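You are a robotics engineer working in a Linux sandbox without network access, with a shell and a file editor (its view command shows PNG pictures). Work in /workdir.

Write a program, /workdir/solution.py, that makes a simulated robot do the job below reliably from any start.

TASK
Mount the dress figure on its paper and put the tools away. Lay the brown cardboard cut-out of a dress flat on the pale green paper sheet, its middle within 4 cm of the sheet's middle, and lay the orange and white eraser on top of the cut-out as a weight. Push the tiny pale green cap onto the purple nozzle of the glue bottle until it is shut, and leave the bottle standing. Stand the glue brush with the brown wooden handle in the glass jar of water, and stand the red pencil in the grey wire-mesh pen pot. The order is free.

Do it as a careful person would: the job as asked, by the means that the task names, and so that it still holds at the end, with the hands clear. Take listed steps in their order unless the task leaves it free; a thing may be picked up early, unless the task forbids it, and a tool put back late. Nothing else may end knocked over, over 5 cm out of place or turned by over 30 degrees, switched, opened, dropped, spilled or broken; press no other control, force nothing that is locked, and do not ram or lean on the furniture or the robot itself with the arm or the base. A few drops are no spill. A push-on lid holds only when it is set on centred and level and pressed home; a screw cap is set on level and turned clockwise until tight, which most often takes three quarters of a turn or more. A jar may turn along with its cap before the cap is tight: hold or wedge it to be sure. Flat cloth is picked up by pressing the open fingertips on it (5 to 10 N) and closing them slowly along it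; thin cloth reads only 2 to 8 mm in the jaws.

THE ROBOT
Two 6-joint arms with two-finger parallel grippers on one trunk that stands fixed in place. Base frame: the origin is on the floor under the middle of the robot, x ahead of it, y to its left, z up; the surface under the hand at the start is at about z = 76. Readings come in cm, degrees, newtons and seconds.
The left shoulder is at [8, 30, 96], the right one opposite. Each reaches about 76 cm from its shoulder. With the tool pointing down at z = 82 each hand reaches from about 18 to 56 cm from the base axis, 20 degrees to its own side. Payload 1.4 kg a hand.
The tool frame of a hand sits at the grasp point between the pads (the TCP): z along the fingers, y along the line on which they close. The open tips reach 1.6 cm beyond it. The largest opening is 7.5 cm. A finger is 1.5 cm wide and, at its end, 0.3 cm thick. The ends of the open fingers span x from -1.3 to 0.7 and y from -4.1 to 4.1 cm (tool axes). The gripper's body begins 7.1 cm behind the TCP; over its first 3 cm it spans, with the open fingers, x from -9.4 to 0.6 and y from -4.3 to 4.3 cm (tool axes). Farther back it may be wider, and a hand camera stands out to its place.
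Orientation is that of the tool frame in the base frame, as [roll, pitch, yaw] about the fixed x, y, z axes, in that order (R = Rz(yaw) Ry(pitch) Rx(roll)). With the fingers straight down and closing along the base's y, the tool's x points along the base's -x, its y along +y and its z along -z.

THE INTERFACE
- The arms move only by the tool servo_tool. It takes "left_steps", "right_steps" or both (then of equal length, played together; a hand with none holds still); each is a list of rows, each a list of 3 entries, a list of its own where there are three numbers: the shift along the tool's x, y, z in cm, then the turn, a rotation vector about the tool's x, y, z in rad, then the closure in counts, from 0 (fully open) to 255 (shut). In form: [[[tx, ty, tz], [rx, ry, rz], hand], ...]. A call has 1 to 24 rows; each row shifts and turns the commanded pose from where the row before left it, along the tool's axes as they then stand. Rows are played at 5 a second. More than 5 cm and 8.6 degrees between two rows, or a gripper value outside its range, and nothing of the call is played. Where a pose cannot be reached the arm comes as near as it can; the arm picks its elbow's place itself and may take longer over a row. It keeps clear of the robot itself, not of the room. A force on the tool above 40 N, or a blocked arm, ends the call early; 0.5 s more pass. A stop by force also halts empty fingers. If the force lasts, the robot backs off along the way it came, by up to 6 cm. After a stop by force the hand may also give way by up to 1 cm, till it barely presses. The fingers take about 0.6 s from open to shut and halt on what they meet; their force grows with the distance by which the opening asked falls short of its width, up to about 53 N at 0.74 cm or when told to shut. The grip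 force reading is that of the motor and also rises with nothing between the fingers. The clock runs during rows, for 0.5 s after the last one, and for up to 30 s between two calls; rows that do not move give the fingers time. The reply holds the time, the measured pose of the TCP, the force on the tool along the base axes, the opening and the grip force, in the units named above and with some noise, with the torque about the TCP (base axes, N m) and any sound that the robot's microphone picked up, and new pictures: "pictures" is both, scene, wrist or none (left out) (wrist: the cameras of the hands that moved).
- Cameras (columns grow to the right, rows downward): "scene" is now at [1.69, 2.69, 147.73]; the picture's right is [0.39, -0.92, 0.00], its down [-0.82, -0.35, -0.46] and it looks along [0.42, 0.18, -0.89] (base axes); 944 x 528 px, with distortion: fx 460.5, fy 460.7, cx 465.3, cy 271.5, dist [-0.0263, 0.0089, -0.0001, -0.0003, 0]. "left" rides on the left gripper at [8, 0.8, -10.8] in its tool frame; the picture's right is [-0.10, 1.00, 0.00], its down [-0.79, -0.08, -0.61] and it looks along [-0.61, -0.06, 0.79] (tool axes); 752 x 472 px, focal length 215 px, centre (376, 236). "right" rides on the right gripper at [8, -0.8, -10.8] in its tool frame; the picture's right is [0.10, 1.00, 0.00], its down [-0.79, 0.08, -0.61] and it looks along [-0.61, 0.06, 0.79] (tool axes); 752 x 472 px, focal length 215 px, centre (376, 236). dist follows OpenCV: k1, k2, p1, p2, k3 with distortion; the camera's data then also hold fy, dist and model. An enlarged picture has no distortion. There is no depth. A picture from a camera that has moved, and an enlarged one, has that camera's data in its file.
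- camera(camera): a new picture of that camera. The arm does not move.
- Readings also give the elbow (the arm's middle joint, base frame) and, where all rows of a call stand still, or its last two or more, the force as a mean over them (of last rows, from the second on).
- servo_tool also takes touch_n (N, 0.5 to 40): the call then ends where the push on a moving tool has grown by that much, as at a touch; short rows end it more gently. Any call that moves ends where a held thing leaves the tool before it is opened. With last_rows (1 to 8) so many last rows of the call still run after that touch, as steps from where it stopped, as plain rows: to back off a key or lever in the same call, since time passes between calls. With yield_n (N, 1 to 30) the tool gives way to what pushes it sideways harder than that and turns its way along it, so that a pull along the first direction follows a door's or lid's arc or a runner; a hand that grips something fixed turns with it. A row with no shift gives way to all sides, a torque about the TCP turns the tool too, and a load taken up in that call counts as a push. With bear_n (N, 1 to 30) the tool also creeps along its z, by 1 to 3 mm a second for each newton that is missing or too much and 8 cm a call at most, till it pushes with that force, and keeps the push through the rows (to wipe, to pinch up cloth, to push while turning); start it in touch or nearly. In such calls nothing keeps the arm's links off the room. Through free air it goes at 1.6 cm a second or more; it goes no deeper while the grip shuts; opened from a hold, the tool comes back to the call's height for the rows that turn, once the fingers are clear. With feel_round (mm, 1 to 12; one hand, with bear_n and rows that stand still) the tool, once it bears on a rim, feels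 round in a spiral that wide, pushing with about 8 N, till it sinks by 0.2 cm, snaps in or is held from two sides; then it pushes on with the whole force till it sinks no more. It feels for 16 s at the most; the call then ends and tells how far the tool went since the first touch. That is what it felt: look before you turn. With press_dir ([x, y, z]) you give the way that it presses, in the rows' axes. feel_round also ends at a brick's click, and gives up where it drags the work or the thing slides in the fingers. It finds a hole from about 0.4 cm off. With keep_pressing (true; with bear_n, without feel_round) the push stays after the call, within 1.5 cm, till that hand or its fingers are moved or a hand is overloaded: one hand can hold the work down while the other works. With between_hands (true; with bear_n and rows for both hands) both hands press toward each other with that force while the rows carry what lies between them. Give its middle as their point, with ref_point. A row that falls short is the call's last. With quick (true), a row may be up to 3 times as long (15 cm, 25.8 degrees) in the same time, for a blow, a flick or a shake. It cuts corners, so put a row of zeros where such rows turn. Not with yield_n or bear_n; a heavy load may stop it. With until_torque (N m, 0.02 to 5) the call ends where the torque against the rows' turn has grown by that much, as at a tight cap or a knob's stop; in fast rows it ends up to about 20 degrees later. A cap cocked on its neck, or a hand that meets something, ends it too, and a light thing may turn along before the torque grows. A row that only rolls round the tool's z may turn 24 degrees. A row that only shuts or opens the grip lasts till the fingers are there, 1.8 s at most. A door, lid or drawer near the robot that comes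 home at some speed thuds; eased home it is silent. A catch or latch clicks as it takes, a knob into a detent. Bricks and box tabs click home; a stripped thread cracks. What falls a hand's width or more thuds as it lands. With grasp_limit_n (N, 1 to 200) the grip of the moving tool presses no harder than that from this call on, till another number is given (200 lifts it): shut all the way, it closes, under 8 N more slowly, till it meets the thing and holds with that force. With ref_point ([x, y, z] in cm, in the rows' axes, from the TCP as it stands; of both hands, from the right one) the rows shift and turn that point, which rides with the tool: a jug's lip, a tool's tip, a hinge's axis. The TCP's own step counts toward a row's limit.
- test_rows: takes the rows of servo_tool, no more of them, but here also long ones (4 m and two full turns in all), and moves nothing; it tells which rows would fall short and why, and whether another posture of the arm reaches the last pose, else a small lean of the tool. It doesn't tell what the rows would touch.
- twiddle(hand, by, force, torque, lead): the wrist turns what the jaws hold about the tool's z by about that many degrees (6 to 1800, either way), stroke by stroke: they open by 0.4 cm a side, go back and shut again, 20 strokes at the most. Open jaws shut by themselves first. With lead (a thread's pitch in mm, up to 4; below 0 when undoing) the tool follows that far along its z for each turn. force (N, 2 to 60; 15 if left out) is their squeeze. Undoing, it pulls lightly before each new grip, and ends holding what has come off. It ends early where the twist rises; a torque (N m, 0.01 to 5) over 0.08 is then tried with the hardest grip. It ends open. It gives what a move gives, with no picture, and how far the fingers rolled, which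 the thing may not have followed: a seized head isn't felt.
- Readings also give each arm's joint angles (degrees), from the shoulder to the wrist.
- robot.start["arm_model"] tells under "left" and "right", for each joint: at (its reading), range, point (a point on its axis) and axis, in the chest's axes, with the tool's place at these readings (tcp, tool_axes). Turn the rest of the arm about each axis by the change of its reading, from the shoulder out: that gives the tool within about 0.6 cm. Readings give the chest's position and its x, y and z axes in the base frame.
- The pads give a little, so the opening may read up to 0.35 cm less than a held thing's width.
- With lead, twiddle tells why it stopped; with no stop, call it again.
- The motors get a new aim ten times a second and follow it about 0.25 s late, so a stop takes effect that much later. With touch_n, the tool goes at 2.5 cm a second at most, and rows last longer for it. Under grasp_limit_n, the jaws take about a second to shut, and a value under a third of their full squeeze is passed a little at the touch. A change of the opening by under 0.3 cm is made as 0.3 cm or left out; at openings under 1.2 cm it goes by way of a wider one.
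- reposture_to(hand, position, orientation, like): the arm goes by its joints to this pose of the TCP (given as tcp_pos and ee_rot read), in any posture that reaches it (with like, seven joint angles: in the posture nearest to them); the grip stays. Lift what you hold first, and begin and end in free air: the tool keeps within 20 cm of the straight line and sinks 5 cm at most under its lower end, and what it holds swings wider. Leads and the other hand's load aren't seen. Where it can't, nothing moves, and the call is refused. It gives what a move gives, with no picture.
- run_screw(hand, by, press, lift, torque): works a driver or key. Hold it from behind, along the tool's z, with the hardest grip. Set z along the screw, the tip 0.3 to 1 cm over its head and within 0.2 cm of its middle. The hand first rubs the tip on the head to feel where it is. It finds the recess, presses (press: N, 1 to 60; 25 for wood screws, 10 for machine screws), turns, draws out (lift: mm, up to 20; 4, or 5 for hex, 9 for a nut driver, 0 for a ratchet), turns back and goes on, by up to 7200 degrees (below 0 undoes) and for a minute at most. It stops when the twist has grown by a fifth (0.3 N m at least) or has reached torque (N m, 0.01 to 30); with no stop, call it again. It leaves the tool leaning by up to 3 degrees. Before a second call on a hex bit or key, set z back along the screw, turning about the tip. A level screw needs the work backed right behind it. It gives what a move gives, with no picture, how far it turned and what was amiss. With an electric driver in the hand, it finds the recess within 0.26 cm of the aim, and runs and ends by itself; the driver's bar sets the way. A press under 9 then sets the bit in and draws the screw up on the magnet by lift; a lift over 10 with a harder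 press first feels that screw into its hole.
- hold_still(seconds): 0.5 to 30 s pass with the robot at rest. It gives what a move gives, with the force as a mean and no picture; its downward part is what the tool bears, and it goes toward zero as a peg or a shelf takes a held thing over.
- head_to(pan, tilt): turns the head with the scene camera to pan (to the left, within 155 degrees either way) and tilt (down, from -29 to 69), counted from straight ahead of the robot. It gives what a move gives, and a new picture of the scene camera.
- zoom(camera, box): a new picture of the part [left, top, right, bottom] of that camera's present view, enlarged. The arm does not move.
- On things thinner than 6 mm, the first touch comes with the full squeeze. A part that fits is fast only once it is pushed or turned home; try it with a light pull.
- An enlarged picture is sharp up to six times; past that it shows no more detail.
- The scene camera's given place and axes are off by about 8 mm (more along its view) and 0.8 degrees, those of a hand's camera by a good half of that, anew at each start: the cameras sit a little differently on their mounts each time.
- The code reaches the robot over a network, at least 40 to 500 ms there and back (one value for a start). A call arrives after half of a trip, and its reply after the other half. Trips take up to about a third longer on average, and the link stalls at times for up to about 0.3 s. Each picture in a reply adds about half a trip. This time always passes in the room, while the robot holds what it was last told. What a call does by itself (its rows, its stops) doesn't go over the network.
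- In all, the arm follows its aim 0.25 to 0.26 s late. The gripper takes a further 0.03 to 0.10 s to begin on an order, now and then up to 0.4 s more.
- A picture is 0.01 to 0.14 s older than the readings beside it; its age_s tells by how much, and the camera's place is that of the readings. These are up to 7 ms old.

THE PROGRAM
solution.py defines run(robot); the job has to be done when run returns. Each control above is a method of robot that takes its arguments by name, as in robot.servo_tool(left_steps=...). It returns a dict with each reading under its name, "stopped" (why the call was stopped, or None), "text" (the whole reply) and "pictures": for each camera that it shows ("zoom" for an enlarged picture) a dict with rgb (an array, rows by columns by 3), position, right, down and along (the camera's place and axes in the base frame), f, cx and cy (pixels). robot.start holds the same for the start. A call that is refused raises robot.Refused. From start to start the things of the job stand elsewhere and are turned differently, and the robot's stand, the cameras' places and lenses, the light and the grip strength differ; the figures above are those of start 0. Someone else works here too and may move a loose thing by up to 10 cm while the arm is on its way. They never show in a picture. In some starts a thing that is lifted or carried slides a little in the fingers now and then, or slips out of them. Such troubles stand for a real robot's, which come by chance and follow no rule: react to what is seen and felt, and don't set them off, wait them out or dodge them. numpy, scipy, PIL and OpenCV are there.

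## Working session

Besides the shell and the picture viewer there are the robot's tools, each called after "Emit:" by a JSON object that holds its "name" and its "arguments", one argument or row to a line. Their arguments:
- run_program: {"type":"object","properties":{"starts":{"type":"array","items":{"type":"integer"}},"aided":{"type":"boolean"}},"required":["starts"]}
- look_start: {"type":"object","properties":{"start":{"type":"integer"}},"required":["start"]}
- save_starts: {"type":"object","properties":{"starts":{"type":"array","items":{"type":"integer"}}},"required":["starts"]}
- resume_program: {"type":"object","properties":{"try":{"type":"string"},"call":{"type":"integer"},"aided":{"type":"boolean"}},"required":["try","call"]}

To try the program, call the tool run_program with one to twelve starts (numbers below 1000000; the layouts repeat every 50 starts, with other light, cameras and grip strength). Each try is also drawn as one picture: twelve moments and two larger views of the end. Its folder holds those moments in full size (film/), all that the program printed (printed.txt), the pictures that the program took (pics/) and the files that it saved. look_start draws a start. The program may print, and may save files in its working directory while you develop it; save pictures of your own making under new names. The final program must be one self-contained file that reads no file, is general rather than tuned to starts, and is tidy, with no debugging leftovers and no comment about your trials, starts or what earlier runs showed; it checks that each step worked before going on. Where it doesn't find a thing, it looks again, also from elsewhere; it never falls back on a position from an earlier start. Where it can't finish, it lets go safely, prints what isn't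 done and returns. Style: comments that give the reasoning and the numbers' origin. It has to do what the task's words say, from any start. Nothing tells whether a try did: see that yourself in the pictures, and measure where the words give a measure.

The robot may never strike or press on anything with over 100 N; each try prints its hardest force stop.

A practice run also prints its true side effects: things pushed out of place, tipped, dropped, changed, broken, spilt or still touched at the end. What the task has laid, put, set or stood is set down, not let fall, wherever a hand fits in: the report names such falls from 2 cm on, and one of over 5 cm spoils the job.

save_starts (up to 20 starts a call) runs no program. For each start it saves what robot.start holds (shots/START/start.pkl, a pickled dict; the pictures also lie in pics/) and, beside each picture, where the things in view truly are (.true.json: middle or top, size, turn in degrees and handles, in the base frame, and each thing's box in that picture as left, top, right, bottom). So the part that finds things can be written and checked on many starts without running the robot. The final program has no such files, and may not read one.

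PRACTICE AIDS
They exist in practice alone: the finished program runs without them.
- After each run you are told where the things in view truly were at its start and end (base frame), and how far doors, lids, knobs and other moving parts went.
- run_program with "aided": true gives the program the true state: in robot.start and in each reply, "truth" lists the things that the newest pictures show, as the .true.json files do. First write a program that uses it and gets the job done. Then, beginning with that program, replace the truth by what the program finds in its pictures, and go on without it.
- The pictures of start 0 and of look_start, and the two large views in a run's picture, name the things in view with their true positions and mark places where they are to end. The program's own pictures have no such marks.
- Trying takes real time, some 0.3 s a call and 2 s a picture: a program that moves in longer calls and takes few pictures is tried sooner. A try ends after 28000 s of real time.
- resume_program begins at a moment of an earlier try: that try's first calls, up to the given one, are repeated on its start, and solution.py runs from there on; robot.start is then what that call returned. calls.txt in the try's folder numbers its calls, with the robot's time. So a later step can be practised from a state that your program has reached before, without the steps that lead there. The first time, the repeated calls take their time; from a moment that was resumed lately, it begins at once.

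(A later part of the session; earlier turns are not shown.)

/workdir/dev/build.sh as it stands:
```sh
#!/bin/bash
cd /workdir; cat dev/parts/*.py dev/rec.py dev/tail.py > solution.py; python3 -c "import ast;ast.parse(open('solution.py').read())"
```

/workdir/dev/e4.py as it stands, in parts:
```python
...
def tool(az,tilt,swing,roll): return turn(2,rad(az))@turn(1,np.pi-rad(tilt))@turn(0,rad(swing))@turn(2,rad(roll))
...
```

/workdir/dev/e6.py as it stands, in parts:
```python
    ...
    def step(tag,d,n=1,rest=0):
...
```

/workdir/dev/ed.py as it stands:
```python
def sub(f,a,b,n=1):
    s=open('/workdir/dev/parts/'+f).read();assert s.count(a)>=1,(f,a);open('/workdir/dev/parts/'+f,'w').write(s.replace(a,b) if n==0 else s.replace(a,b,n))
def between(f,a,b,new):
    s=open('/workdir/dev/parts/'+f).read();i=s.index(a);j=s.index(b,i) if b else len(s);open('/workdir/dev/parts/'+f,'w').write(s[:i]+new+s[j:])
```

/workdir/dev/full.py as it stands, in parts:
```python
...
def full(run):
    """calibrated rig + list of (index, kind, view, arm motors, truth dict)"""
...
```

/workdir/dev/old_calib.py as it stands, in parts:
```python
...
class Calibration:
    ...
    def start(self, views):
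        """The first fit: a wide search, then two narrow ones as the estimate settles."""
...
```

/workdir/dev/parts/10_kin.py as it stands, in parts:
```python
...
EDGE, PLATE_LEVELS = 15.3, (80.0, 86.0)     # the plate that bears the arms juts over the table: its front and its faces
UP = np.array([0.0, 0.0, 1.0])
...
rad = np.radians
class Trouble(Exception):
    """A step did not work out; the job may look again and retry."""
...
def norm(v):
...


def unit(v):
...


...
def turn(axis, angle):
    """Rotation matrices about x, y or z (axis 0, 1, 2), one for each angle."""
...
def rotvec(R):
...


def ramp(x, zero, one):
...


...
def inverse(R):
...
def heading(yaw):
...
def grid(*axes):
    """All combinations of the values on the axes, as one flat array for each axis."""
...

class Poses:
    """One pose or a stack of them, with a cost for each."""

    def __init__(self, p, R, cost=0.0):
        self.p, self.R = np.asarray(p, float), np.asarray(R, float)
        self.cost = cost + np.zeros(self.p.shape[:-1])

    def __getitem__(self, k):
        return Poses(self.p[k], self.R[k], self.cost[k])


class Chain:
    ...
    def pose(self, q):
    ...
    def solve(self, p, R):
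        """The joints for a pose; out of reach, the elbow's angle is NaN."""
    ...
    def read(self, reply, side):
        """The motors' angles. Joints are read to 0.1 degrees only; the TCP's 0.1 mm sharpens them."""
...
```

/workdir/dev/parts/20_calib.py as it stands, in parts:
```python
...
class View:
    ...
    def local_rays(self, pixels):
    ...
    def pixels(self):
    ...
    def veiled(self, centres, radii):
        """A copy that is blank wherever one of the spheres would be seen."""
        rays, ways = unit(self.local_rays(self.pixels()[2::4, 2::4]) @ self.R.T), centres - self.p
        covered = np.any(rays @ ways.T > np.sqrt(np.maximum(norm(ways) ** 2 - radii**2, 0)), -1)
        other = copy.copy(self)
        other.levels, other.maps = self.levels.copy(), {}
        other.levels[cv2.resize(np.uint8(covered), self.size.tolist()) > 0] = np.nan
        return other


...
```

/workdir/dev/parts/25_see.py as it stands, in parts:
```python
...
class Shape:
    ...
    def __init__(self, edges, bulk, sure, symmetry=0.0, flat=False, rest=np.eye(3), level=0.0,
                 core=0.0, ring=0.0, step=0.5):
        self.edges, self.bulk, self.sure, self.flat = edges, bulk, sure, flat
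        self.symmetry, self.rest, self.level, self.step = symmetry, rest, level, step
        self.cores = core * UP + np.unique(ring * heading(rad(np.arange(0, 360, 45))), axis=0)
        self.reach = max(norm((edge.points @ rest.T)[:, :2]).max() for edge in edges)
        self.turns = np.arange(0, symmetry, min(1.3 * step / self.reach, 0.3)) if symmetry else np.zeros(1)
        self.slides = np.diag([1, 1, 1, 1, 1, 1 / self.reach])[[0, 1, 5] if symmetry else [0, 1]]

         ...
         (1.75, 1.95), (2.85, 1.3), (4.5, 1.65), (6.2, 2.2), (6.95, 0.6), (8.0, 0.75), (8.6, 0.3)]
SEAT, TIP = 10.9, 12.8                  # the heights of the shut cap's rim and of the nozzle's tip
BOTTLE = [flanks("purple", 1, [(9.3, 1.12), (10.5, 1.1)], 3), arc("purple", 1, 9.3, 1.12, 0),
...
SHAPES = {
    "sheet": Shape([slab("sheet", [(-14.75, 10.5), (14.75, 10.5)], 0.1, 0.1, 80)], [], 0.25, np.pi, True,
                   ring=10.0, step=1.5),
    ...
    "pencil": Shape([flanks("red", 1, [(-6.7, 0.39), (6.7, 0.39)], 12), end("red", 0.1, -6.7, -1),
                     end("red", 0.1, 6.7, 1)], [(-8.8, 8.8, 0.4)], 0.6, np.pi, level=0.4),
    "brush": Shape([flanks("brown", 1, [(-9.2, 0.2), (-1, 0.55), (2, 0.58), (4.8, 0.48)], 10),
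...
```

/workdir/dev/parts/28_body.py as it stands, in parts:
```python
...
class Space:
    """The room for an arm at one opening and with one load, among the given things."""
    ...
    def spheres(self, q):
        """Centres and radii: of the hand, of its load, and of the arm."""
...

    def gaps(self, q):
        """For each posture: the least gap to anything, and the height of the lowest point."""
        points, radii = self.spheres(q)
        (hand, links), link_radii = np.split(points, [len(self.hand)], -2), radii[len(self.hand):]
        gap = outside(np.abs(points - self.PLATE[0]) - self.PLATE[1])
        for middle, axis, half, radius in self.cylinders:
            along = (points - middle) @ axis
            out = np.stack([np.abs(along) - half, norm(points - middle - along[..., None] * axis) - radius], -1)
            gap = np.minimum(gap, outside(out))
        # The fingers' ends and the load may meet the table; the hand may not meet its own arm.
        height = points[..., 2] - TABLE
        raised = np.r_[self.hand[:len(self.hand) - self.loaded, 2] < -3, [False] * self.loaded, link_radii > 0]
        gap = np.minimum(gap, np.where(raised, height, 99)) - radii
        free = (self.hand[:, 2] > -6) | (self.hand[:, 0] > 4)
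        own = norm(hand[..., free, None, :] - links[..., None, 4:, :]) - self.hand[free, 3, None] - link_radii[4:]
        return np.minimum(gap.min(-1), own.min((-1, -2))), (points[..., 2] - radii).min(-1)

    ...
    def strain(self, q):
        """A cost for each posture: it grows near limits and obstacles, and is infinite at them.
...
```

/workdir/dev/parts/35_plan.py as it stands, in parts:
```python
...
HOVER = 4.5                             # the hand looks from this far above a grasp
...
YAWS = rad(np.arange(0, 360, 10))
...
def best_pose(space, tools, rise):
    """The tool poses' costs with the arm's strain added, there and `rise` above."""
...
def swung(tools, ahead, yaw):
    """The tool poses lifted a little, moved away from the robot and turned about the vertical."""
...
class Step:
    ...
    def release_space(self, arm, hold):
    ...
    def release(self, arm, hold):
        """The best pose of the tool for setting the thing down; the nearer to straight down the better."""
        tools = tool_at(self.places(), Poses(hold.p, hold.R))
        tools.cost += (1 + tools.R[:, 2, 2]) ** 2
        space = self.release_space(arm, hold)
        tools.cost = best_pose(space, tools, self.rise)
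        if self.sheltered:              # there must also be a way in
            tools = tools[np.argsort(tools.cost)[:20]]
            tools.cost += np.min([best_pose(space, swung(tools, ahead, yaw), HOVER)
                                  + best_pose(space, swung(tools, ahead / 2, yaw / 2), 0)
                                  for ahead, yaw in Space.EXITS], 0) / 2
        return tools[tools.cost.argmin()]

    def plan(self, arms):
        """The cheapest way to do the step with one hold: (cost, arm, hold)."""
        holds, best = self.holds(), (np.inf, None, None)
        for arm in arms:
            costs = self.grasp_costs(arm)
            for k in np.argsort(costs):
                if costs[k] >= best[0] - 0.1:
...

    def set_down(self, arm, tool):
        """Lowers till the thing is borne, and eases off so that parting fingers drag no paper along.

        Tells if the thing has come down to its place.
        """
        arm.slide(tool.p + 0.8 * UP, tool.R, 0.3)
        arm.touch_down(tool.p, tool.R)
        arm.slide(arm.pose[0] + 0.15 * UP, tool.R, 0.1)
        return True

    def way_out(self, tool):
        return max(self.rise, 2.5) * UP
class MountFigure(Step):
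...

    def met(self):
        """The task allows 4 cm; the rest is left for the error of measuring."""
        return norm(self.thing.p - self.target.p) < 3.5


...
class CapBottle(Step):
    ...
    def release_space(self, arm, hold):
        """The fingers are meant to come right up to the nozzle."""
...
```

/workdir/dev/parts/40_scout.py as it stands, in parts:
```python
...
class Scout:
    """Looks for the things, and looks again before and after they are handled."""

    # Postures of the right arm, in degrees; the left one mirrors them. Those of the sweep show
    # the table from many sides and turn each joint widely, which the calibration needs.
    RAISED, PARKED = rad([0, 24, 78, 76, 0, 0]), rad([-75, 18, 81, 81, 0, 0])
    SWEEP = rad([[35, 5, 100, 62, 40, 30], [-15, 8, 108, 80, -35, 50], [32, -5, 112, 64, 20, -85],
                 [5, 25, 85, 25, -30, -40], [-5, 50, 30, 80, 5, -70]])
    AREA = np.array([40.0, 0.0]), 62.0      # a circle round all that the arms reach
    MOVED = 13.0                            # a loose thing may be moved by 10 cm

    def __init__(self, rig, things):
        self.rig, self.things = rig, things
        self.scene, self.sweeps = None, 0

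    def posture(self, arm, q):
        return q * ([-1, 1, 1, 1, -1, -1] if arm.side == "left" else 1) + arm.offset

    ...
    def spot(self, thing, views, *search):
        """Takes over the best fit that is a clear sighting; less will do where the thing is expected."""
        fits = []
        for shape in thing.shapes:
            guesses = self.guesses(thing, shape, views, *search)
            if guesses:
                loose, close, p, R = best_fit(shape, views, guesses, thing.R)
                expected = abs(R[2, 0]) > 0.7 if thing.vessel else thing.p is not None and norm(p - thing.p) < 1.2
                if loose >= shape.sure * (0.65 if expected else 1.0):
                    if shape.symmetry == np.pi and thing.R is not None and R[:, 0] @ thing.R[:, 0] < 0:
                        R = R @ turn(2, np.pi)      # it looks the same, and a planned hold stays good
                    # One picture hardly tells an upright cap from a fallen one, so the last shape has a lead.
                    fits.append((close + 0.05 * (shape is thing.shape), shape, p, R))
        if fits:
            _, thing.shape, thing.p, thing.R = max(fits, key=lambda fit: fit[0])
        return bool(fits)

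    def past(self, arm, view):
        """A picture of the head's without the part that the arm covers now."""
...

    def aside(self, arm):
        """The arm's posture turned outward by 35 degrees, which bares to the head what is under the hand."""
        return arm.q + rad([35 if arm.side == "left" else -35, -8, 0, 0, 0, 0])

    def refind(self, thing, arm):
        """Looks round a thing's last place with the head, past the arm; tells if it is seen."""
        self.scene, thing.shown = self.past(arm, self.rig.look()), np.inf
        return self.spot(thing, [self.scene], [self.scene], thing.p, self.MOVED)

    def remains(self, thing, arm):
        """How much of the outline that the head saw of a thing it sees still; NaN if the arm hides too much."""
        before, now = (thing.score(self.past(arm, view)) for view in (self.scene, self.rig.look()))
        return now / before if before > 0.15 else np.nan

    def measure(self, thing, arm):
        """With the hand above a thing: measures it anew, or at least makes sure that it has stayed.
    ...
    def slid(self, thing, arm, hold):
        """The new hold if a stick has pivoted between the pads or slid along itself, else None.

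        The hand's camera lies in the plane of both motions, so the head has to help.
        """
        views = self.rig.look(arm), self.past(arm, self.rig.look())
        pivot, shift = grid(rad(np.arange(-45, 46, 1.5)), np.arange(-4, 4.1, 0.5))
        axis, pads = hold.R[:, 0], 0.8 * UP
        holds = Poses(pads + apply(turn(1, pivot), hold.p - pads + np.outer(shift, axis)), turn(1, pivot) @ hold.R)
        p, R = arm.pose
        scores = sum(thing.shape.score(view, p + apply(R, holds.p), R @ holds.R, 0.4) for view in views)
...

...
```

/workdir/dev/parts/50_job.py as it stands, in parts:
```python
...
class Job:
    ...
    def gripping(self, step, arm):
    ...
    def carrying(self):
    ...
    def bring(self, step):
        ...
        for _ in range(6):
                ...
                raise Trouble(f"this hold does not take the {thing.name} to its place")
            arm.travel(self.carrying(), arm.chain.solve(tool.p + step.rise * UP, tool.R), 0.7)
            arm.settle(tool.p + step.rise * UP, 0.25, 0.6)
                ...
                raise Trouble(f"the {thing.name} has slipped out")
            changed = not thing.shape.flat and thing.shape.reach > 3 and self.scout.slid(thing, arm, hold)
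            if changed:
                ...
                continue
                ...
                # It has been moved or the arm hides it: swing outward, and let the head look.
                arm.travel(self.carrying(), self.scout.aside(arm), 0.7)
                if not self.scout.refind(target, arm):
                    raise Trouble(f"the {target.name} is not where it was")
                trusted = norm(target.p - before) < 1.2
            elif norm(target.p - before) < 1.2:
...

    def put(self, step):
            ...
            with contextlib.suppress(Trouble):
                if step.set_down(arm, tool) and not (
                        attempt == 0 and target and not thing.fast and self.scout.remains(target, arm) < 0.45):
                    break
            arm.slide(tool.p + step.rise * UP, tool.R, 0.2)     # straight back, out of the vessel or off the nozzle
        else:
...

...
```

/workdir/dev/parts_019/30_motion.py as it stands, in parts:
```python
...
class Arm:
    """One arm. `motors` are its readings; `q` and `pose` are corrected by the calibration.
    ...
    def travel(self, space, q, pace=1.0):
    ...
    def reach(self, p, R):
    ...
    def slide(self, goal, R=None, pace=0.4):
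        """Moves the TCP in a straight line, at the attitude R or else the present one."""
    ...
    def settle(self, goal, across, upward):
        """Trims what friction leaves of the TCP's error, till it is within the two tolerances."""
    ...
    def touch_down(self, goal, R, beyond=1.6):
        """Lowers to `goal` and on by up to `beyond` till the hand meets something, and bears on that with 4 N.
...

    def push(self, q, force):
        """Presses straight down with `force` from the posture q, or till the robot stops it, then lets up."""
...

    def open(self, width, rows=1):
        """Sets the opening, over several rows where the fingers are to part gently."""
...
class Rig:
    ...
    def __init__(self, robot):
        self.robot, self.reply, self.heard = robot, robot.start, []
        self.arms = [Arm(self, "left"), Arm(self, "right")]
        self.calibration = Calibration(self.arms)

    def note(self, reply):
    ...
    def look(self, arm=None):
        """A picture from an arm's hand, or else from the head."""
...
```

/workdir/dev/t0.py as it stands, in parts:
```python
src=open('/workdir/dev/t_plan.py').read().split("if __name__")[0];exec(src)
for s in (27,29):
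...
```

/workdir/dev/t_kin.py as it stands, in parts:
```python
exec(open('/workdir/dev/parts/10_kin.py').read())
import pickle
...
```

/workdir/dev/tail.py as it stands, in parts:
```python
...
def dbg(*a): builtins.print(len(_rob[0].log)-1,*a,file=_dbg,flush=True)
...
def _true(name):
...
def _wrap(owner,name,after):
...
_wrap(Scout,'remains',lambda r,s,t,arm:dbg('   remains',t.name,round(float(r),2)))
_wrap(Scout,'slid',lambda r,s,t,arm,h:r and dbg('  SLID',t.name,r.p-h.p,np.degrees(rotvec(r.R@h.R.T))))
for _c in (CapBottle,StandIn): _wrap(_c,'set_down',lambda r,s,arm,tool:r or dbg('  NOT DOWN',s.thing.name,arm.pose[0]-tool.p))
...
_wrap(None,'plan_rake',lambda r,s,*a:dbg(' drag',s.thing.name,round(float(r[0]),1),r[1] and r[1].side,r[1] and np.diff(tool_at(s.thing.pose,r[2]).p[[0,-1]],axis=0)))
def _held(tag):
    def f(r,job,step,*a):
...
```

View /workdir/runs/022_start29/film.png

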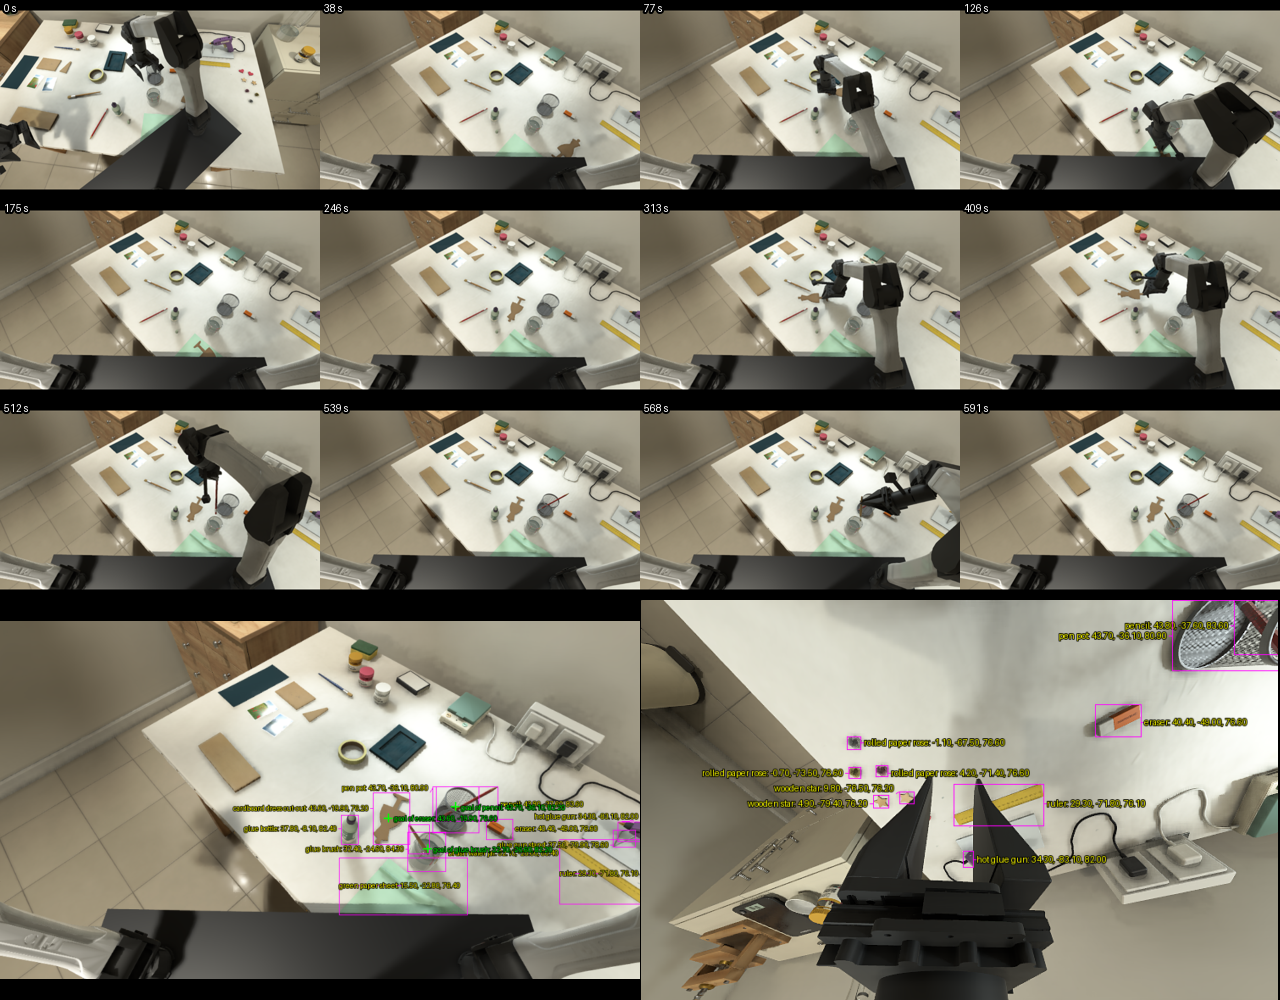

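```bash
cd /workdir
cat > /tmp/e.py <<'E'
exec(open('/workdir/dev/ed.py').read())
sub('10_kin.py','''class Poses:
''','''def covered(rays, ways, radii):
    """Which unit rays from an eye meet any of the spheres; `ways` lead from the eye to their centres."""
    return np.any(rays @ inverse(ways) > np.sqrt(np.maximum(norm(ways) ** 2 - radii**2, 0))[..., None, :], -1)


class Poses:
''')
sub('20_calib.py','''        rays, ways = unit(self.local_rays(self.pixels()[2::4, 2::4]) @ self.R.T), centres - self.p
        covered = np.any(rays @ ways.T > np.sqrt(np.maximum(norm(ways) ** 2 - radii**2, 0)), -1)
''','''        blank = covered(unit(self.local_rays(self.pixels()[2::4, 2::4]) @ self.R.T), centres - self.p, radii)
''')
sub('20_calib.py','np.uint8(covered)','np.uint8(blank)')
sub('28_body.py','''    def gaps(self, q):''','''    def hidden(self, q, points):
        """For each posture, the share of the points that the arm, with 1 cm to spare, hides from the head."""
        (centres, radii), eye = self.spheres(q), self.arm.rig.eye
        return covered(unit(points - eye), centres - eye, radii + 1.0).mean(-1)

    def gaps(self, q):''')
sub('30_motion.py','''        self.arms = [Arm(self, "left"), Arm(self, "right")]
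''','''        self.arms = [Arm(self, "left"), Arm(self, "right")]
        self.eye = np.array(robot.start["pictures"]["scene"]["position"])
''')
sub('30_motion.py','''    def push(self, q, force):''','''    def lift_off(self):
        """Rises from a touch by as little as friction allows, which is 1 to 2 mm."""
        p, R = self.pose
        for rise in np.arange(0.08, 0.4, 0.04):
            if self.pose[0][2] < p[2] + 0.06:
                self.slide(p + rise * UP, R, 0.1)

    def push(self, q, force):''')
sub('35_plan.py','''        tools.cost = best_pose(space, tools, self.rise)
        if self.sheltered:              # there must also be a way in
            tools = tools[np.argsort(tools.cost)[:20]]
            tools.cost += np.min([best_pose(space, swung(tools, ahead, yaw), HOVER)
                                  + best_pose(space, swung(tools, ahead / 2, yaw / 2), 0)
                                  for ahead, yaw in Space.EXITS], 0) / 2
        return tools[tools.cost.argmin()]
''','''        tools.cost = best_pose(space, tools, self.rise)
        if np.isfinite(tools.cost).any():
            tools = tools[np.isfinite(tools.cost)]
            tools.cost += self.drawbacks(space, tools, hold)
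        return tools[tools.cost.argmin()]

    def drawbacks(self, space, tools, hold):
        """Further costs of reachable poses for setting down: under the plate there must also be a way in."""
        costs, best = np.full(len(tools.p), np.inf), np.argsort(tools.cost)[:20]
        costs[best] = self.sheltered and np.min([
            best_pose(space, swung(tools[best], ahead, yaw), HOVER)
            + best_pose(space, swung(tools[best], ahead / 2, yaw / 2), 0) for ahead, yaw in Space.EXITS], 0) / 2
        return costs
''')
sub('35_plan.py','''    def set_down(self, arm, tool):
        """Goes in slowly''','''    def drawbacks(self, space, tools, hold):
        """Above the vessel the head should see the stick past the arm, and from the side, to tell if it has pivoted."""
        p = tools.p + self.rise * UP
        points = p[:, None] + (hold.p + np.outer([-3, 0, 3, 6, 8], hold.R[:, 0])) @ inverse(tools.R)
        side = np.abs(np.sum(unit(p - space.arm.rig.eye) * tools.R[..., 1], -1))
        return 2.5 * space.hidden(space.chain.solve(p, tools.R), points) + ramp(side, 0.4, 0.1)

    def set_down(self, arm, tool):
        """Goes in slowly''')
between('40_scout.py','    def aside(self, arm):','    def refind','''    def aside(self, space, thing):
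        """A clear posture near the present one that bares a thing to the head, and 10 cm round it."""
        arm, (p, R) = space.arm, space.arm.pose
        yaw, ahead, up = grid(rad([-50, -35, -20, 20, 35, 50]), [-5, 0, 8], [3, 10, 17])
        q = arm.chain.solve(p + np.column_stack([ahead, 0 * up, up]), np.tile(R, (len(up), 1, 1)))
        q[:, 0] += yaw
        q = q[np.isfinite(space.strain(q))]
        if len(q) == 0:
            raise Trouble(f"the arm cannot get out of the view of the {thing.name}")
        points = thing.p + np.vstack([reach * heading(YAWS) for reach in (2, 10)])
        low = ramp(space.gaps(q)[1], Space.FLOOR, Space.FLOOR - 5)
        return q[np.argmin(8 * space.hidden(q, points) + space.strain(q) + 5 * low + norm(q - arm.q))]

''')
sub('50_job.py','self.scout.aside(arm)','self.scout.aside(self.carrying(), target)')
sub('40_scout.py','''                if loose >= shape.sure * (0.65 if expected else 1.0):
''','''                # Over the robot's plate the head sees the table only from 2.5 cm beyond its edge.
                bare = np.mean((p + shape.edges[0].points @ R.T)[:, 0] > EDGE + 2.5)
                if loose >= shape.sure * (0.65 * max(bare, 0.4) if expected else 1.0):
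''')
sub('25_see.py','[(-8.8, 8.8, 0.4)], 0.6, np.pi','[(-8.8, 8.8, 0.4)], 0.72, np.pi')
sub('40_scout.py','''        The hand's camera lies in the plane of both motions, so the head has to help.
        """
''','''        The hand's camera lies in the plane of both motions, so the head has to help.
        """
        if thing.shape.flat or thing.shape.reach < 3:
            return None
''')
sub('50_job.py','changed = not thing.shape.flat and thing.shape.reach > 3 and self.scout.slid(thing, arm, hold)','changed = self.scout.slid(thing, arm, hold)')
sub('50_job.py','''                if step.set_down(arm, tool) and not (
                        attempt == 0 and target and not thing.fast and self.scout.remains(target, arm) < 0.45):
                    break
''','''                if step.set_down(arm, tool) and (attempt > 0 or target is None or thing.fast or not (
                        self.scout.remains(target, arm) < 0.45 or self.scout.slid(thing, arm, hold))):
                    break
''')
sub('50_job.py','''            arm.touch_down(tool.p, tool.R)
        else:
            arm.slide(tool.p, tool.R, 0.15)''','''            arm.touch_down(tool.p, tool.R)
            if self.mounting.on_sheet(tool.p):
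                arm.lift_off()          # tips that bear on paper would bunch it up and take it along
        else:
            arm.slide(tool.p, tool.R, 0.15)''')
sub('35_plan.py','''    def met(self):
        """The task allows 4 cm''','''    def on_sheet(self, point):
        """Whether open fingers at this point may stand on the sheet."""
        sheet = self.target
        return sheet.p is not None and np.all(np.abs((point - sheet.p) @ sheet.R)[:2] < np.add(SHEET, 1.5))

    def met(self):
        """The task allows 4 cm''')
sub('25_see.py','''SEAT, TIP =''','''SHEET = 14.75, 10.5                     # half its length and width
SEAT, TIP =''')
sub('25_see.py','[(-14.75, 10.5), (14.75, 10.5)]','[(-SHEET[0], SHEET[1]), SHEET]')
E
python3 /tmp/e.py
python3 - <<'E'
s=open('/workdir/dev/t_plan.py').read()
s=s.replace("        try:\n            sp=job","""        if isinstance(step,StandIn):
            sp=step.release_space(arm,hold);P=tool.p+step.rise*UP;hid=sp.hidden(arm.chain.solve(P,tool.R),P+(hold.p+np.outer([-3,0,3,6,8],hold.R[:,0]))@tool.R.T);sd=abs(unit(P-job.rig.eye)@tool.R[:,1])
            if hid>.21 or sd<.2: o.append(f'vis {t.name} hid{hid:.1f} side{sd:.2f}')
        try:
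            sp=job""")
open('/workdir/dev/t_plan.py','w').write(s)
E
dev/build.sh; (python3 dev/t_plan.py > /tmp/plan.txt 2>&1 &) ; sleep 500; cat /tmp/plan.txt | cut -c1-330
```

```text
0 RAKE eraser b3.2 l [-7.  6.] t55>42 e36 g0.0 8s
1 at[ 28.1 -11.9] gap0.6 low80.0 via [[43.0, 3.0, 101.0], [28.0, -12.0, 92.0], [28.0, -12.0, 82.0]] | at[38.4  6.5] gap0.7 low80.5 via [[33.0, 10.0, 88.0], [33.0, 10.0, 93.0], [39.0, 7.0, 98.0], [39.0, 7.0, 93.0]] | vis pencil hid0.4 side0.76 3s
2 vis pencil hid0.4 side0.78 4s
3 SetAs brush l 2.1 t20>20 6s
4 RAKE eraser b2.8 r [-4. -8.] t20>20 e44 g3.2 | SetAs brush l 2.7 t20>20 11s
5 SetAs pencil l 0.7 t10>10 7s
6 RAKE eraser b2.8 r [-6. -7.] t35>35 e44 g2.6 | vis pencil hid0.4 side0.77 | Stand brush l 3.2 t20>60 | vis brush hid1.0 side0.42 8s
7 at[ 29.  -11.9] gap0.8 low79.0 via [[43.0, -19.0, 97.0], [32.0, -12.0, 92.0], [32.0, -12.0, 82.0]] | RAKE eraser b4.1 r [-4. -9.] t35>29 e48 g1.5 10s
8 RAKE cut-out b5.0 r [-8.  5.] t20>20 e49 g3.2 | RAKE eraser b2.8 r [-9.  0.] t35>35 e42 g2.9 15s
9 vis pencil hid0.4 side0.72 4s
10 Stand brush l 4.0 t20>61 3s
11 Weigh eraser r 3.6 t41>41 | vis brush hid0.4 side0.21 3s
12 vis pencil hid0.4 side0.52 3s
15 Weigh eraser l 4.5 t41>41 | at[ 28.1 -11.9] gap0.7 low79.9 via [[54.0, -2.0, 98.0], [28.0, -11.0, 92.0], [28.0, -11.0, 82.0]] | SetAs brush l 0.8 t0>0 7s
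16 SetAs brush l 3.2 t20>20 5s
18 RAKE eraser b4.1 r [-6. -7.] t45>46 e37 g2.1 | SetAs brush l 0.6 t0>0 9s
19 RAKE eraser b2.3 r [-9. -3.] t55>43 e36 g1.5 | RAKE eraser b2.8 r [-9. -3.] t35>35 e48 g3.1 7s
22 RAKE eraser b2.8 r [-6. -1.] t35>24 e46 g2.6 | vis pencil hid0.4 side0.71 7s
23 SetAs pencil l 0.7 t10>10 5s
25 vis pencil hid0.4 side0.84 2s
27 SetAs cut-out r 2.7 t0>0 | SetAs brush l 0.6 t0>0 9s
28 Weigh eraser r 4.3 t22>22 | at[ 33.1 -11.9] gap0.4 low80.0 via [[55.0, -9.0, 93.0], [33.0, -12.0, 93.0], [33.0, -12.0, 83.0]] | vis pencil hid0.6 side0.56 | vis brush hid0.6 side0.54 2s
29 SetAs cut-out r 5.6 t0>0 | Mount cut-out r 4.9 t10>10 | at[ 14.7 -21.8] gap0.9 low76.3 via [[47.0, -20.0, 97.0], [25.0, -20.0, 94.0], [25.0, -20.0, 79.0], [20.0, -20.0, 79.0]] | Weigh eraser r 5.3 t20>20 | at[ 17.3 -20.9] gap0.4 low77.2 via [[37.0, -47.0, 97.0], [23.0, -21.0, 95.0], [23.0, -21.0, 80.0], [18.0, -21.0, 80.0]] |
30 CapBo cap l 6.3 t30>30 | SetAs brush l 0.9 t10>10 11s
33 RAKE eraser b2.2 r [ 2. -9.] t55>46 e55 g0.5 | vis pencil hid0.4 side0.74 7s
34 RAKE eraser b2.6 r [-9. -2.] t45>45 e41 g2.5 | RAKE eraser b2.6 r [-9. -2.] t20>20 e52 g3.2 | Stand pencil l 3.6 t10>82 | at[68.  -1.2] gap-0.1 low80.5 via [[48.0, 17.0, 100.0], [65.0, 0.0, 107.0], [68.0, -1.0, 102.0]] | vis brush hid0.4 side0.43 9s
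35 vis pencil hid0.4 side0.66 | Stand brush l 4.4 t20>92 4s
36 vis pencil hid0.6 side0.70 3s
37 vis pencil hid0.4 side0.72 4s
38 RAKE eraser b2.4 r [-9. -3.] t55>47 e34 g1.6 | RAKE eraser b2.9 r [-9. -3.] t35>35 e52 g3.2 | Stand brush l 3.3 t20>61 | vis brush hid1.0 side0.28 11s
39 SetAs brush l 0.8 t10>10 4s
42 RAKE eraser b2.9 r [-7. -5.] t63>47 e31 g0.5 | RAKE eraser b2.4 r [-9. -3.] t45>43 e52 g2.5 11s
43 RAKE eraser b3.0 r [-9. -3.] t35>37 e41 g2.5 | vis pencil hid0.4 side0.77 7s
44 RAKE eraser b2.8 r [-9. -3.] t20>20 e43 g2.7 | Stand brush l 3.1 t10>62 | vis brush hid1.0 side0.43 8s
45 RAKE eraser b2.7 r [-2. -9.] t20>20 e50 g2.9 | vis pencil hid0.4 side0.78 10s
46 CapBo cap l 6.3 t30>30 7s
47 Stand brush l 3.9 t10>82 | vis brush hid0.4 side0.44 3s
48 Weigh eraser r 3.8 t22>22 | at[ 28.1 -11.9] gap0.5 low80.0 via [[52.0, -8.0, 98.0], [29.0, -12.0, 93.0], [29.0, -12.0, 83.0]] | SetAs pencil l 0.9 t10>10 7s
49 Weigh eraser r 3.1 t41>41 2s
```

```bash
cd /workdir; cat > /tmp/e.py <<'E'
exec(open('/workdir/dev/ed.py').read())
sub('28_body.py','''        (centres, radii), eye = self.spheres(q), self.arm.rig.eye
        return covered(unit(points - eye), centres - eye, radii + 1.0).mean(-1)
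''','''        (centres, radii), eye = Space(self.arm, [], 1.0).spheres(q), self.arm.rig.eye
        return covered(unit(points - eye), centres - eye, radii + 1.0).mean(-1)

    def obscurity(self, q, hold):
        """How badly the head sees the long end of a held stick: 0 if it sees all of it, and from the side."""
        (p, R), axis = self.chain.pose(q), hold.R[:, 0] * np.sign(hold.p @ hold.R[:, 0])
        points = p[..., None, :] + (hold.p + np.outer([-2, 0.5, 3, 5.5, 8], axis)) @ inverse(R)
        side = np.abs(np.sum(unit(p - self.arm.rig.eye) * R[..., 1], -1))
        return self.hidden(q, points) + 0.5 * ramp(side, 0.4, 0.05)
''')
between('35_plan.py','''        """Above the vessel the head should''','    def set_down','''        """Above the vessel the head should see the stick, to tell if it has pivoted."""
        return 2 * space.obscurity(space.chain.solve(tools.p + self.rise * UP, tools.R), hold)

''')
between('40_scout.py','    def aside(self, space, thing):','    def refind','''    def make_way(self, space, near, blindness):
        """Takes the arm to a clear, high posture close to `near`, where `blindness` of the postures is least."""
        arm, (p, R) = space.arm, space.chain.pose(near)
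        swing, twist, ahead, up = grid(rad([0, -20, 20, -35, 35, -50, 50]), rad([0, -40, 40]), [0, -8, 8], [0, 8, 16])
        q = arm.chain.solve(p + np.column_stack([ahead, 0 * up, up]), turn(2, twist) @ R)
        q[:, 0] += swing
        q = q[np.isfinite(space.strain(q))]
        if len(q) == 0:
            raise Trouble("the arm cannot get out of the head's view")
        low = ramp(space.gaps(q)[1], Space.FLOOR, Space.FLOOR - 5)
        arm.travel(space, q[np.argmin(8 * blindness(q) + space.strain(q) + 4 * low + norm(q - near))], 0.7)

''')
between('40_scout.py','    def refind(self, thing, arm):','    def remains','''    def refind(self, thing, space):
        """Moves the arm out of the way and looks round a thing's last place with the head; tells if it is seen."""
        around = thing.p + np.vstack([reach * heading(YAWS) for reach in (2, 10)])
        self.make_way(space, space.arm.q, lambda q: space.hidden(q, around))
        self.scene, thing.shown = self.past(space.arm, self.rig.look()), np.inf
        return self.spot(thing, [self.scene], [self.scene], thing.p, self.MOVED)

''')
sub('40_scout.py','''        if thing.shape.flat or thing.shape.reach < 3:
            return None
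''','''        if not thing.shape.stick or Space(arm, [], arm.width).obscurity(arm.q, hold) > self.DIM:
            return None
''')
sub('40_scout.py','''    MOVED = 13.0 ''','''    DIM = 0.55                              # with more obscurity, half of a held stick is hidden
    MOVED = 13.0 ''')
sub('25_see.py','''        self.turns = np.arange''','''        self.stick = not flat and self.reach > 6
        self.turns = np.arange''')
between('50_job.py','''            arm.travel(self.carrying(), arm.chain.solve(tool.p + step.rise * UP''','''                trusted = norm''','''            space, above = self.carrying(), arm.reach(tool.p + step.rise * UP, tool.R)
            changed = None
            if thing.shape.stick and space.obscurity(above, hold) > Scout.DIM:
                self.scout.make_way(space, above, lambda q: space.obscurity(q, hold))
                changed = self.scout.slid(thing, arm, hold)
            if not changed:
                arm.travel(space, above, 0.7)
                arm.settle(tool.p + step.rise * UP, 0.25, 0.6)
                changed = self.scout.slid(thing, arm, hold)
            if not self.gripping(step, arm):
                raise Trouble(f"the {thing.name} has slipped out")
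            if changed:
                self.held = step, arm, changed
                continue
            if target is None:
                return tool
            before = target.p
            if not self.scout.measure(target, arm) and not trusted:      # it has been moved, or the arm hides it
                if not self.scout.refind(target, space):
                    raise Trouble(f"the {target.name} is not where it was")
''')
E
python3 /tmp/e.py
python3 - <<'E'
s=open('/workdir/dev/t_plan.py').read()
i=s.index("            sp=step.release_space(arm,hold);P");j=s.index("        try:\n            sp=job")
s=s[:i]+"""            sp=job.carrying();Q=arm.chain.solve(tool.p+step.rise*UP,tool.R);ob=sp.obscurity(Q,hold)
            if ob>Scout.DIM:
                arm.travel=lambda sp_,q,*a:o.append(f'vis {t.name} {ob:.2f}>{sp.obscurity(q,hold):.2f} {np.degrees(q-Q).round()}');job.scout.make_way(sp,Q,lambda q:sp.obscurity(q,hold))
"""+s[j:]
open('/workdir/dev/t_plan.py','w').write(s)
s=open('/workdir/dev/tail.py').read()
s=s.replace("lambda r,s,t,arm,h:r and dbg('  SLID',t.name,r.p-h.p,np.degrees(rotvec(r.R@h.R.T)))","lambda r,s,t,arm,h:r and dbg('  SLID',t.name,r.p-h.p,np.degrees(rotvec(r.R@h.R.T)),_true(t.name))")
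s=s.replace("def _held(tag):","_wrap(Arm,'lift_off',lambda r,s:dbg('  lift_off',s.pose[0]))\n_wrap(Scout,'make_way',lambda r,s,sp,*a:dbg('  make_way',sp.arm.pose[0]))\ndef _held(tag):")
open('/workdir/dev/tail.py','w').write(s)
E
dev/build.sh; python3 dev/t_plan.py 1 2 6 10 27 28 35 36 38 44 47 | cut -c1-420
```

```text
1 Mount cut-out r 0.2 t0>0 | at[ 29.  -11.9] gap2.3 low79.0 via [[41.0, -14.0, 97.0], [32.0, -12.0, 92.0], [32.0, -12.0, 82.0]] | Weigh eraser l 2.7 t14>14 | at[ 28.1 -11.9] gap0.6 low80.0 via [[43.0, 3.0, 101.0], [28.0, -12.0, 92.0], [28.0, -12.0, 82.0]] | CapBo cap l 1.3 t10>10 | at[38.4  6.5] gap0.7 low80.5 via [[33.0, 10.0, 88.0], [33.0, 10.0, 93.0], [39.0, 7.0, 98.0], [39.0, 7.0, 93.0]] | Stand pencil l 0.4 t10>
2 Mount cut-out r 0.0 t0>0 | at[24.  -6.9] gap3.8 low79.1 via [[37.0, -10.0, 97.0], [25.0, -4.0, 92.0], [25.0, -4.0, 82.0]] | Weigh eraser r 1.7 t22>22 | at[23.6 -7.7] gap2.8 low80.0 via [[52.0, -11.0, 93.0], [24.0, -8.0, 93.0], [24.0, -8.0, 83.0]] | CapBo cap l 1.1 t0>0 | Stand pencil l 1.1 t10>82 | Stand brush l 0.3 t10>62 3s
6 Mount cut-out r 0.0 t0>0 | at[ 29.  -11.9] gap6.1 low79.0 via [[49.0, -18.0, 100.0], [27.0, -10.0, 92.0], [27.0, -10.0, 82.0]] | RAKE eraser b2.8 r [-6. -7.] t35>35 e44 g2.6 | Weigh eraser r 1.1 t14>14 | at[ 29.7 -12.5] gap5.7 low80.0 via [[54.0, -18.0, 93.0], [35.0, -12.0, 97.0], [30.0, -12.0, 92.0], [30.0, -12.0, 82.0]] | CapBo cap l 0.0 t0>0 | Stand pencil l 0.3 t10>62 | Stand brush l 2.7 t20>60 | vis brush 1.00
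10 Mount cut-out r 0.2 t0>0 | at[ 24.  -16.9] gap2.5 low79.0 via [[40.0, -26.0, 92.0], [31.0, -11.0, 97.0], [26.0, -11.0, 92.0], [26.0, -11.0, 82.0]] | Weigh eraser r 1.5 t10>10 | at[ 24.3 -16.1] gap2.2 low80.0 via [[46.0, -21.0, 93.0], [24.0, -16.0, 92.0], [24.0, -16.0, 82.0]] | CapBo cap r 0.0 t0>0 | Stand pencil l 0.5 t0>72 | Stand brush l 3.9 t20>61 3s
27 SetAs cut-out r 2.7 t0>0 | at[38.  0.] gap2.3 low79.0 via [[28.0, -39.0, 92.0], [36.0, -5.0, 97.0], [39.0, -3.0, 82.0]] | Mount cut-out r 2.3 t10>10 | at[ 16.9 -25.4] gap1.5 low76.3 via [[32.0, 2.0, 92.0], [29.0, -2.0, 97.0], [28.0, -23.0, 94.0], [28.0, -23.0, 79.0], [23.0, -23.0, 79.0]] | Weigh eraser r 2.9 t20>20 | at[ 19.6 -24.4] gap1.1 low77.4 via [[28.0, -43.0, 92.0], [20.0, -24.0, 95.0], [20.0, -24.0, 80.0]]
28 Mount cut-out r 0.0 t0>0 | at[ 34.  -11.9] gap4.7 low79.1 via [[48.0, -20.0, 92.0], [37.0, -12.0, 97.0], [37.0, -12.0, 87.0], [37.0, -12.0, 82.0]] | Weigh eraser r 4.3 t22>22 | at[ 33.1 -11.9] gap0.4 low80.0 via [[55.0, -9.0, 93.0], [33.0, -12.0, 93.0], [33.0, -12.0, 83.0]] | CapBo cap l 0.8 t10>10 | Stand pencil l 0.8 t40>52 | Stand brush l 2.4 t10>90 | vis brush 0.60>0.20 [-20.  -2. -15.  17.   0.   0.] 2s
35 Mount cut-out r 0.0 t0>0 | at[ 29.  -16.9] gap2.7 low79.0 via [[43.0, -26.0, 97.0], [32.0, -17.0, 92.0], [32.0, -17.0, 82.0]] | Weigh eraser r 1.7 t30>30 | at[ 28.1 -16.9] gap3.3 low80.0 via [[46.0, -11.0, 92.0], [33.0, -16.0, 97.0], [28.0, -16.0, 92.0], [28.0, -16.0, 82.0]] | CapBo cap l 0.2 t0>0 | Stand pencil l 0.8 t10>62 | Stand brush l 4.0 t20>92 3s
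36 Mount cut-out r 0.0 t0>0 | at[ 24.  -16.9] gap3.8 low79.0 via [[42.0, -29.0, 97.0], [25.0, -14.0, 92.0], [25.0, -14.0, 82.0]] | Weigh eraser r 1.1 t10>10 | at[ 23.6 -17.7] gap3.9 low80.0 via [[49.0, -17.0, 93.0], [24.0, -18.0, 92.0], [24.0, -18.0, 82.0]] | CapBo cap r 0.0 t0>0 | Stand pencil l 1.2 t20>52 | Stand brush l 1.0 t10>62 3s
38 Mount cut-out r 0.2 t0>0 | at[ 34.  -11.9] gap6.2 low79.1 via [[49.0, -18.0, 100.0], [29.0, -14.0, 92.0], [29.0, -14.0, 82.0]] | RAKE eraser b2.4 r [-9. -3.] t55>47 e34 g1.6 | RAKE eraser b2.9 r [-9. -3.] t35>35 e52 g3.2 | Weigh eraser r 0.0 t0>0 | at[ 33.2 -12.2] gap3.4 low80.0 via [[51.0, -13.0, 102.0], [33.0, -12.0, 92.0], [33.0, -12.0, 82.0]] | CapBo cap l 0.4 t0>0 | Stand pencil l 0.4 t10>62 | Stand brush l 2
44 Mount cut-out r 0.0 t0>0 | at[29.  -6.9] gap4.8 low79.0 via [[44.0, -23.0, 97.0], [28.0, -4.0, 97.0], [28.0, -4.0, 87.0], [28.0, -4.0, 82.0]] | RAKE eraser b2.8 r [-9. -3.] t20>20 e43 g2.7 | Weigh eraser r 0.0 t0>0 | at[29.4 -7.7] gap6.2 low80.0 via [[50.0, -10.0, 102.0], [29.0, -8.0, 92.0], [29.0, -8.0, 82.0]] | CapBo cap l 0.0 t0>0 | Stand pencil l 2.1 t20>92 | Stand brush l 2.6 t10>62 | vis brush 1.00>1.00 [ 0.
47 Mount cut-out r 0.0 t0>0 | at[ 29.  -11.9] gap4.9 low79.0 via [[43.0, -18.0, 97.0], [32.0, -12.0, 92.0], [32.0, -12.0, 82.0]] | Weigh eraser r 0.6 t10>10 | at[ 28.1 -11.9] gap2.7 low79.9 via [[47.0, -6.0, 92.0], [28.0, -12.0, 92.0], [28.0, -12.0, 82.0]] | CapBo cap r 2.1 t0>0 | Stand pencil l 0.9 t30>50 | Stand brush l 3.7 t10>82 3s
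```

```bash
cd /workdir; sed -e 's/arm.travel=lambda sp_,q,\*a:o.append/print(np.degrees(Q).round(),tool.p,tool.R[:,2],tool.R[:,0],hold.p,hold.R[:,0]);print([[round(float(sp.obscurity(Q+rad([a,-5,15,-10,b,0]),hold)),1) for a in (0,20,40,60,80)] for b in (-60,-30,0,30,60)]);arm.travel=lambda sp_,q,*a:print/' dev/t_plan.py > /tmp/tp.py; python3 /tmp/tp.py 6 38 44 | grep -v Mount| cut -c1-420
```

```text
[-52.  56.  41.  70. -59. 106.] [51.53 -1.53 91.59] [ 0.75  0.43 -0.5 ] [0.43 0.25 0.87] [-4.7   0.    2.92] [-0.94  0.    0.34]
[[0.2, 0.2, 0.2, 0.0, 0.0], [0.4, 0.2, 0.4, 0.6, 0.2], [1.0, 1.0, 1.0, 1.0, 1.0], [1.0, 0.9, 0.6, 0.2, 0.8], [0.9, 0.6, 0.5, 0.2, 0.2]]
vis brush 1.00>1.00 [ 0.  0.  0.  0.  0. -0.]
[-42.  56.  44.  53. -57. 104.] [58.29  4.75 91.09] [ 0.75  0.46 -0.48] [0.24 0.49 0.84] [-4.7   0.    2.92] [-0.94  0.    0.34]
[[0.2, 0.2, 0.2, 0.2, 0.0], [0.7, 0.4, 0.6, 0.6, 0.4], [1.2, 1.1, 1.0, 1.0, 1.0], [1.2, 1.1, 0.9, 0.8, 0.8], [0.9, 0.8, 0.7, 0.6, 0.5]]
vis brush 1.17>1.00 [ 28. -13.   3.  19.  -3. -12.]
[-44.  55.  44.  70. -61. 102.] [54.64  5.68 91.03] [ 0.68  0.57 -0.47] [0.36 0.3  0.88] [-4.92  0.    1.98] [-0.98  0.    0.17]
[[0.2, 0.2, 0.2, 0.0, 0.0], [0.4, 0.4, 0.6, 0.8, 0.6], [1.0, 1.0, 1.0, 1.0, 1.0], [0.9, 0.8, 0.6, 0.4, 0.8], [0.8, 0.5, 0.4, 0.4, 0.2]]
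vis brush 1.00>1.00 [ 0.  0.  0.  0. -0.  0.]
```

```bash
cd /workdir; cat > /tmp/e.py <<'E'
exec(open('/workdir/dev/ed.py').read())
sub('40_scout.py','''grid(rad([0, -20, 20, -35, 35, -50, 50]), rad([0, -40, 40]), [0, -8, 8], [0, 8, 16])
''','''grid(rad(np.arange(-45, 46, 15)), rad(np.arange(-90, 91, 30)),
                                       [-18, -8, 0, 8], [0, 8, 16])
''')
E
python3 /tmp/e.py; dev/build.sh;  python3 dev/t_plan.py 6 38 44 28 | grep -o "vis.*"| cut -c1-420
```

```text
vis brush 1.00>1.00 [ 0.  0.  0.  0.  0. -0.] 7s
vis brush 1.17>1.00 [ 23. -13.   3.  19.  -3. -12.] 10s
vis brush 1.00>1.00 [ 0.  0.  0.  0. -0.  0.] 8s
vis brush 0.60>0.20 [-30.  -2. -15.  17.   0.   0.] 3s
```

```bash
cd /workdir; sed -e 's/arm.travel=lambda sp_,q,\*a:o.append/print(np.degrees(sp.chain.low),np.degrees(sp.chain.high),np.degrees(Q));[print(tw,ah,np.degrees(q).round(),sp.strain(q[None]),sp.obscurity(q,hold)) for tw in (-90,-60,-30,30) for ah in (0,-18) for q in [arm.chain.solve(tool.p+[ah,0,step.rise],turn(2,rad(tw))@tool.R)]];arm.travel=lambda sp_,q,*a:print/' dev/t_plan.py > /tmp/tp.py; python3 /tmp/tp.py 6 | grep -v Mount| cut -c1-420
```

```text
[-173.  -88.    2.  -88.  -88. -118.] [148. 118. 175.  88.  88. 118.] [-52.01  55.77  40.63  70.06 -59.05 105.69]
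-90 0 [ -25.   21.  105.   -1.   30. -161.] [inf] 0.2
-90 -18 [ -42.  -11.  141.   -9.   16. -171.] [inf] 0.4
-60 0 [-37.  17. 112.  -9.  -6. 177.] [inf] 1.107091882971857
-60 -18 [-61.  -9. 139.  -6. -26. 164.] [inf] 1.2369948472825545
-30 0 [-48.  25.  97.   8. -40. 151.] [inf] 1.489996375400307
-30 -18 [-71.   9. 115.  26. -55. 125.] [inf] 1.472106375988445
30 0 [-51.  nan  nan  nan -54.  52.] [inf] nan
30 -18 [-67.  nan  nan  nan -44.  33.] [inf] nan
vis brush 1.00>1.00 [ 0.  0.  0.  0.  0. -0.]
```

```bash
cd /workdir; cat > /tmp/e.py <<'E'
exec(open('/workdir/dev/ed.py').read())
between('40_scout.py','''        arm, (p, R) = space.arm, space.chain.pose(near)''','''    def refind''','''        q = near + np.random.default_rng(0).normal(0, rad([35, 20, 25, 20, 30, 15]), (2000, 6))
        q = q[np.isfinite(space.strain(q))]
        low = ramp(space.gaps(q)[1], Space.FLOOR, Space.FLOOR - 5)
        cost = 8 * blindness(q) + space.strain(q) + 8 * low + 2 * norm(q - near)
        space.arm.travel(space, q[cost.argmin()], 0.7)

''')
E
python3 /tmp/e.py; dev/build.sh;  python3 dev/t_plan.py 6 38 44 28 | grep -o "vis.*"| cut -c1-420
```

```text
vis brush 1.00>0.20 [ 16.   4.  -6.   2. -22.  -2.] 7s
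vis brush 1.17>0.20 [-22.  -2.   1.  22. -15.   9.] 11s
vis brush 1.00>0.20 [-76.  -9.  11.   6. -11.   6.] 9s
vis brush 0.60>0.00 [-13.   3. -18.  30.   9.   7.] 3s
```

```bash
cd /workdir; cat > /tmp/e.py <<'E'
exec(open('/workdir/dev/ed.py').read())
sub('40_scout.py','''        q = q[np.isfinite(space.strain(q))]
        low''','''        q = q[np.isfinite(space.strain(q)) & (space.chain.pose(q)[0][:, 0] > 2 * EDGE)]     # clear of the other arm
        low''')
E
python3 /tmp/e.py; dev/build.sh;  python3 dev/t_plan.py 44  | grep -o "vis.*"| cut -c1-420; cp -r dev/parts dev/parts_022
```

```text
vis brush 1.00>0.40 [-18.   2.   4.  14. -20.  -0.] 10s
```

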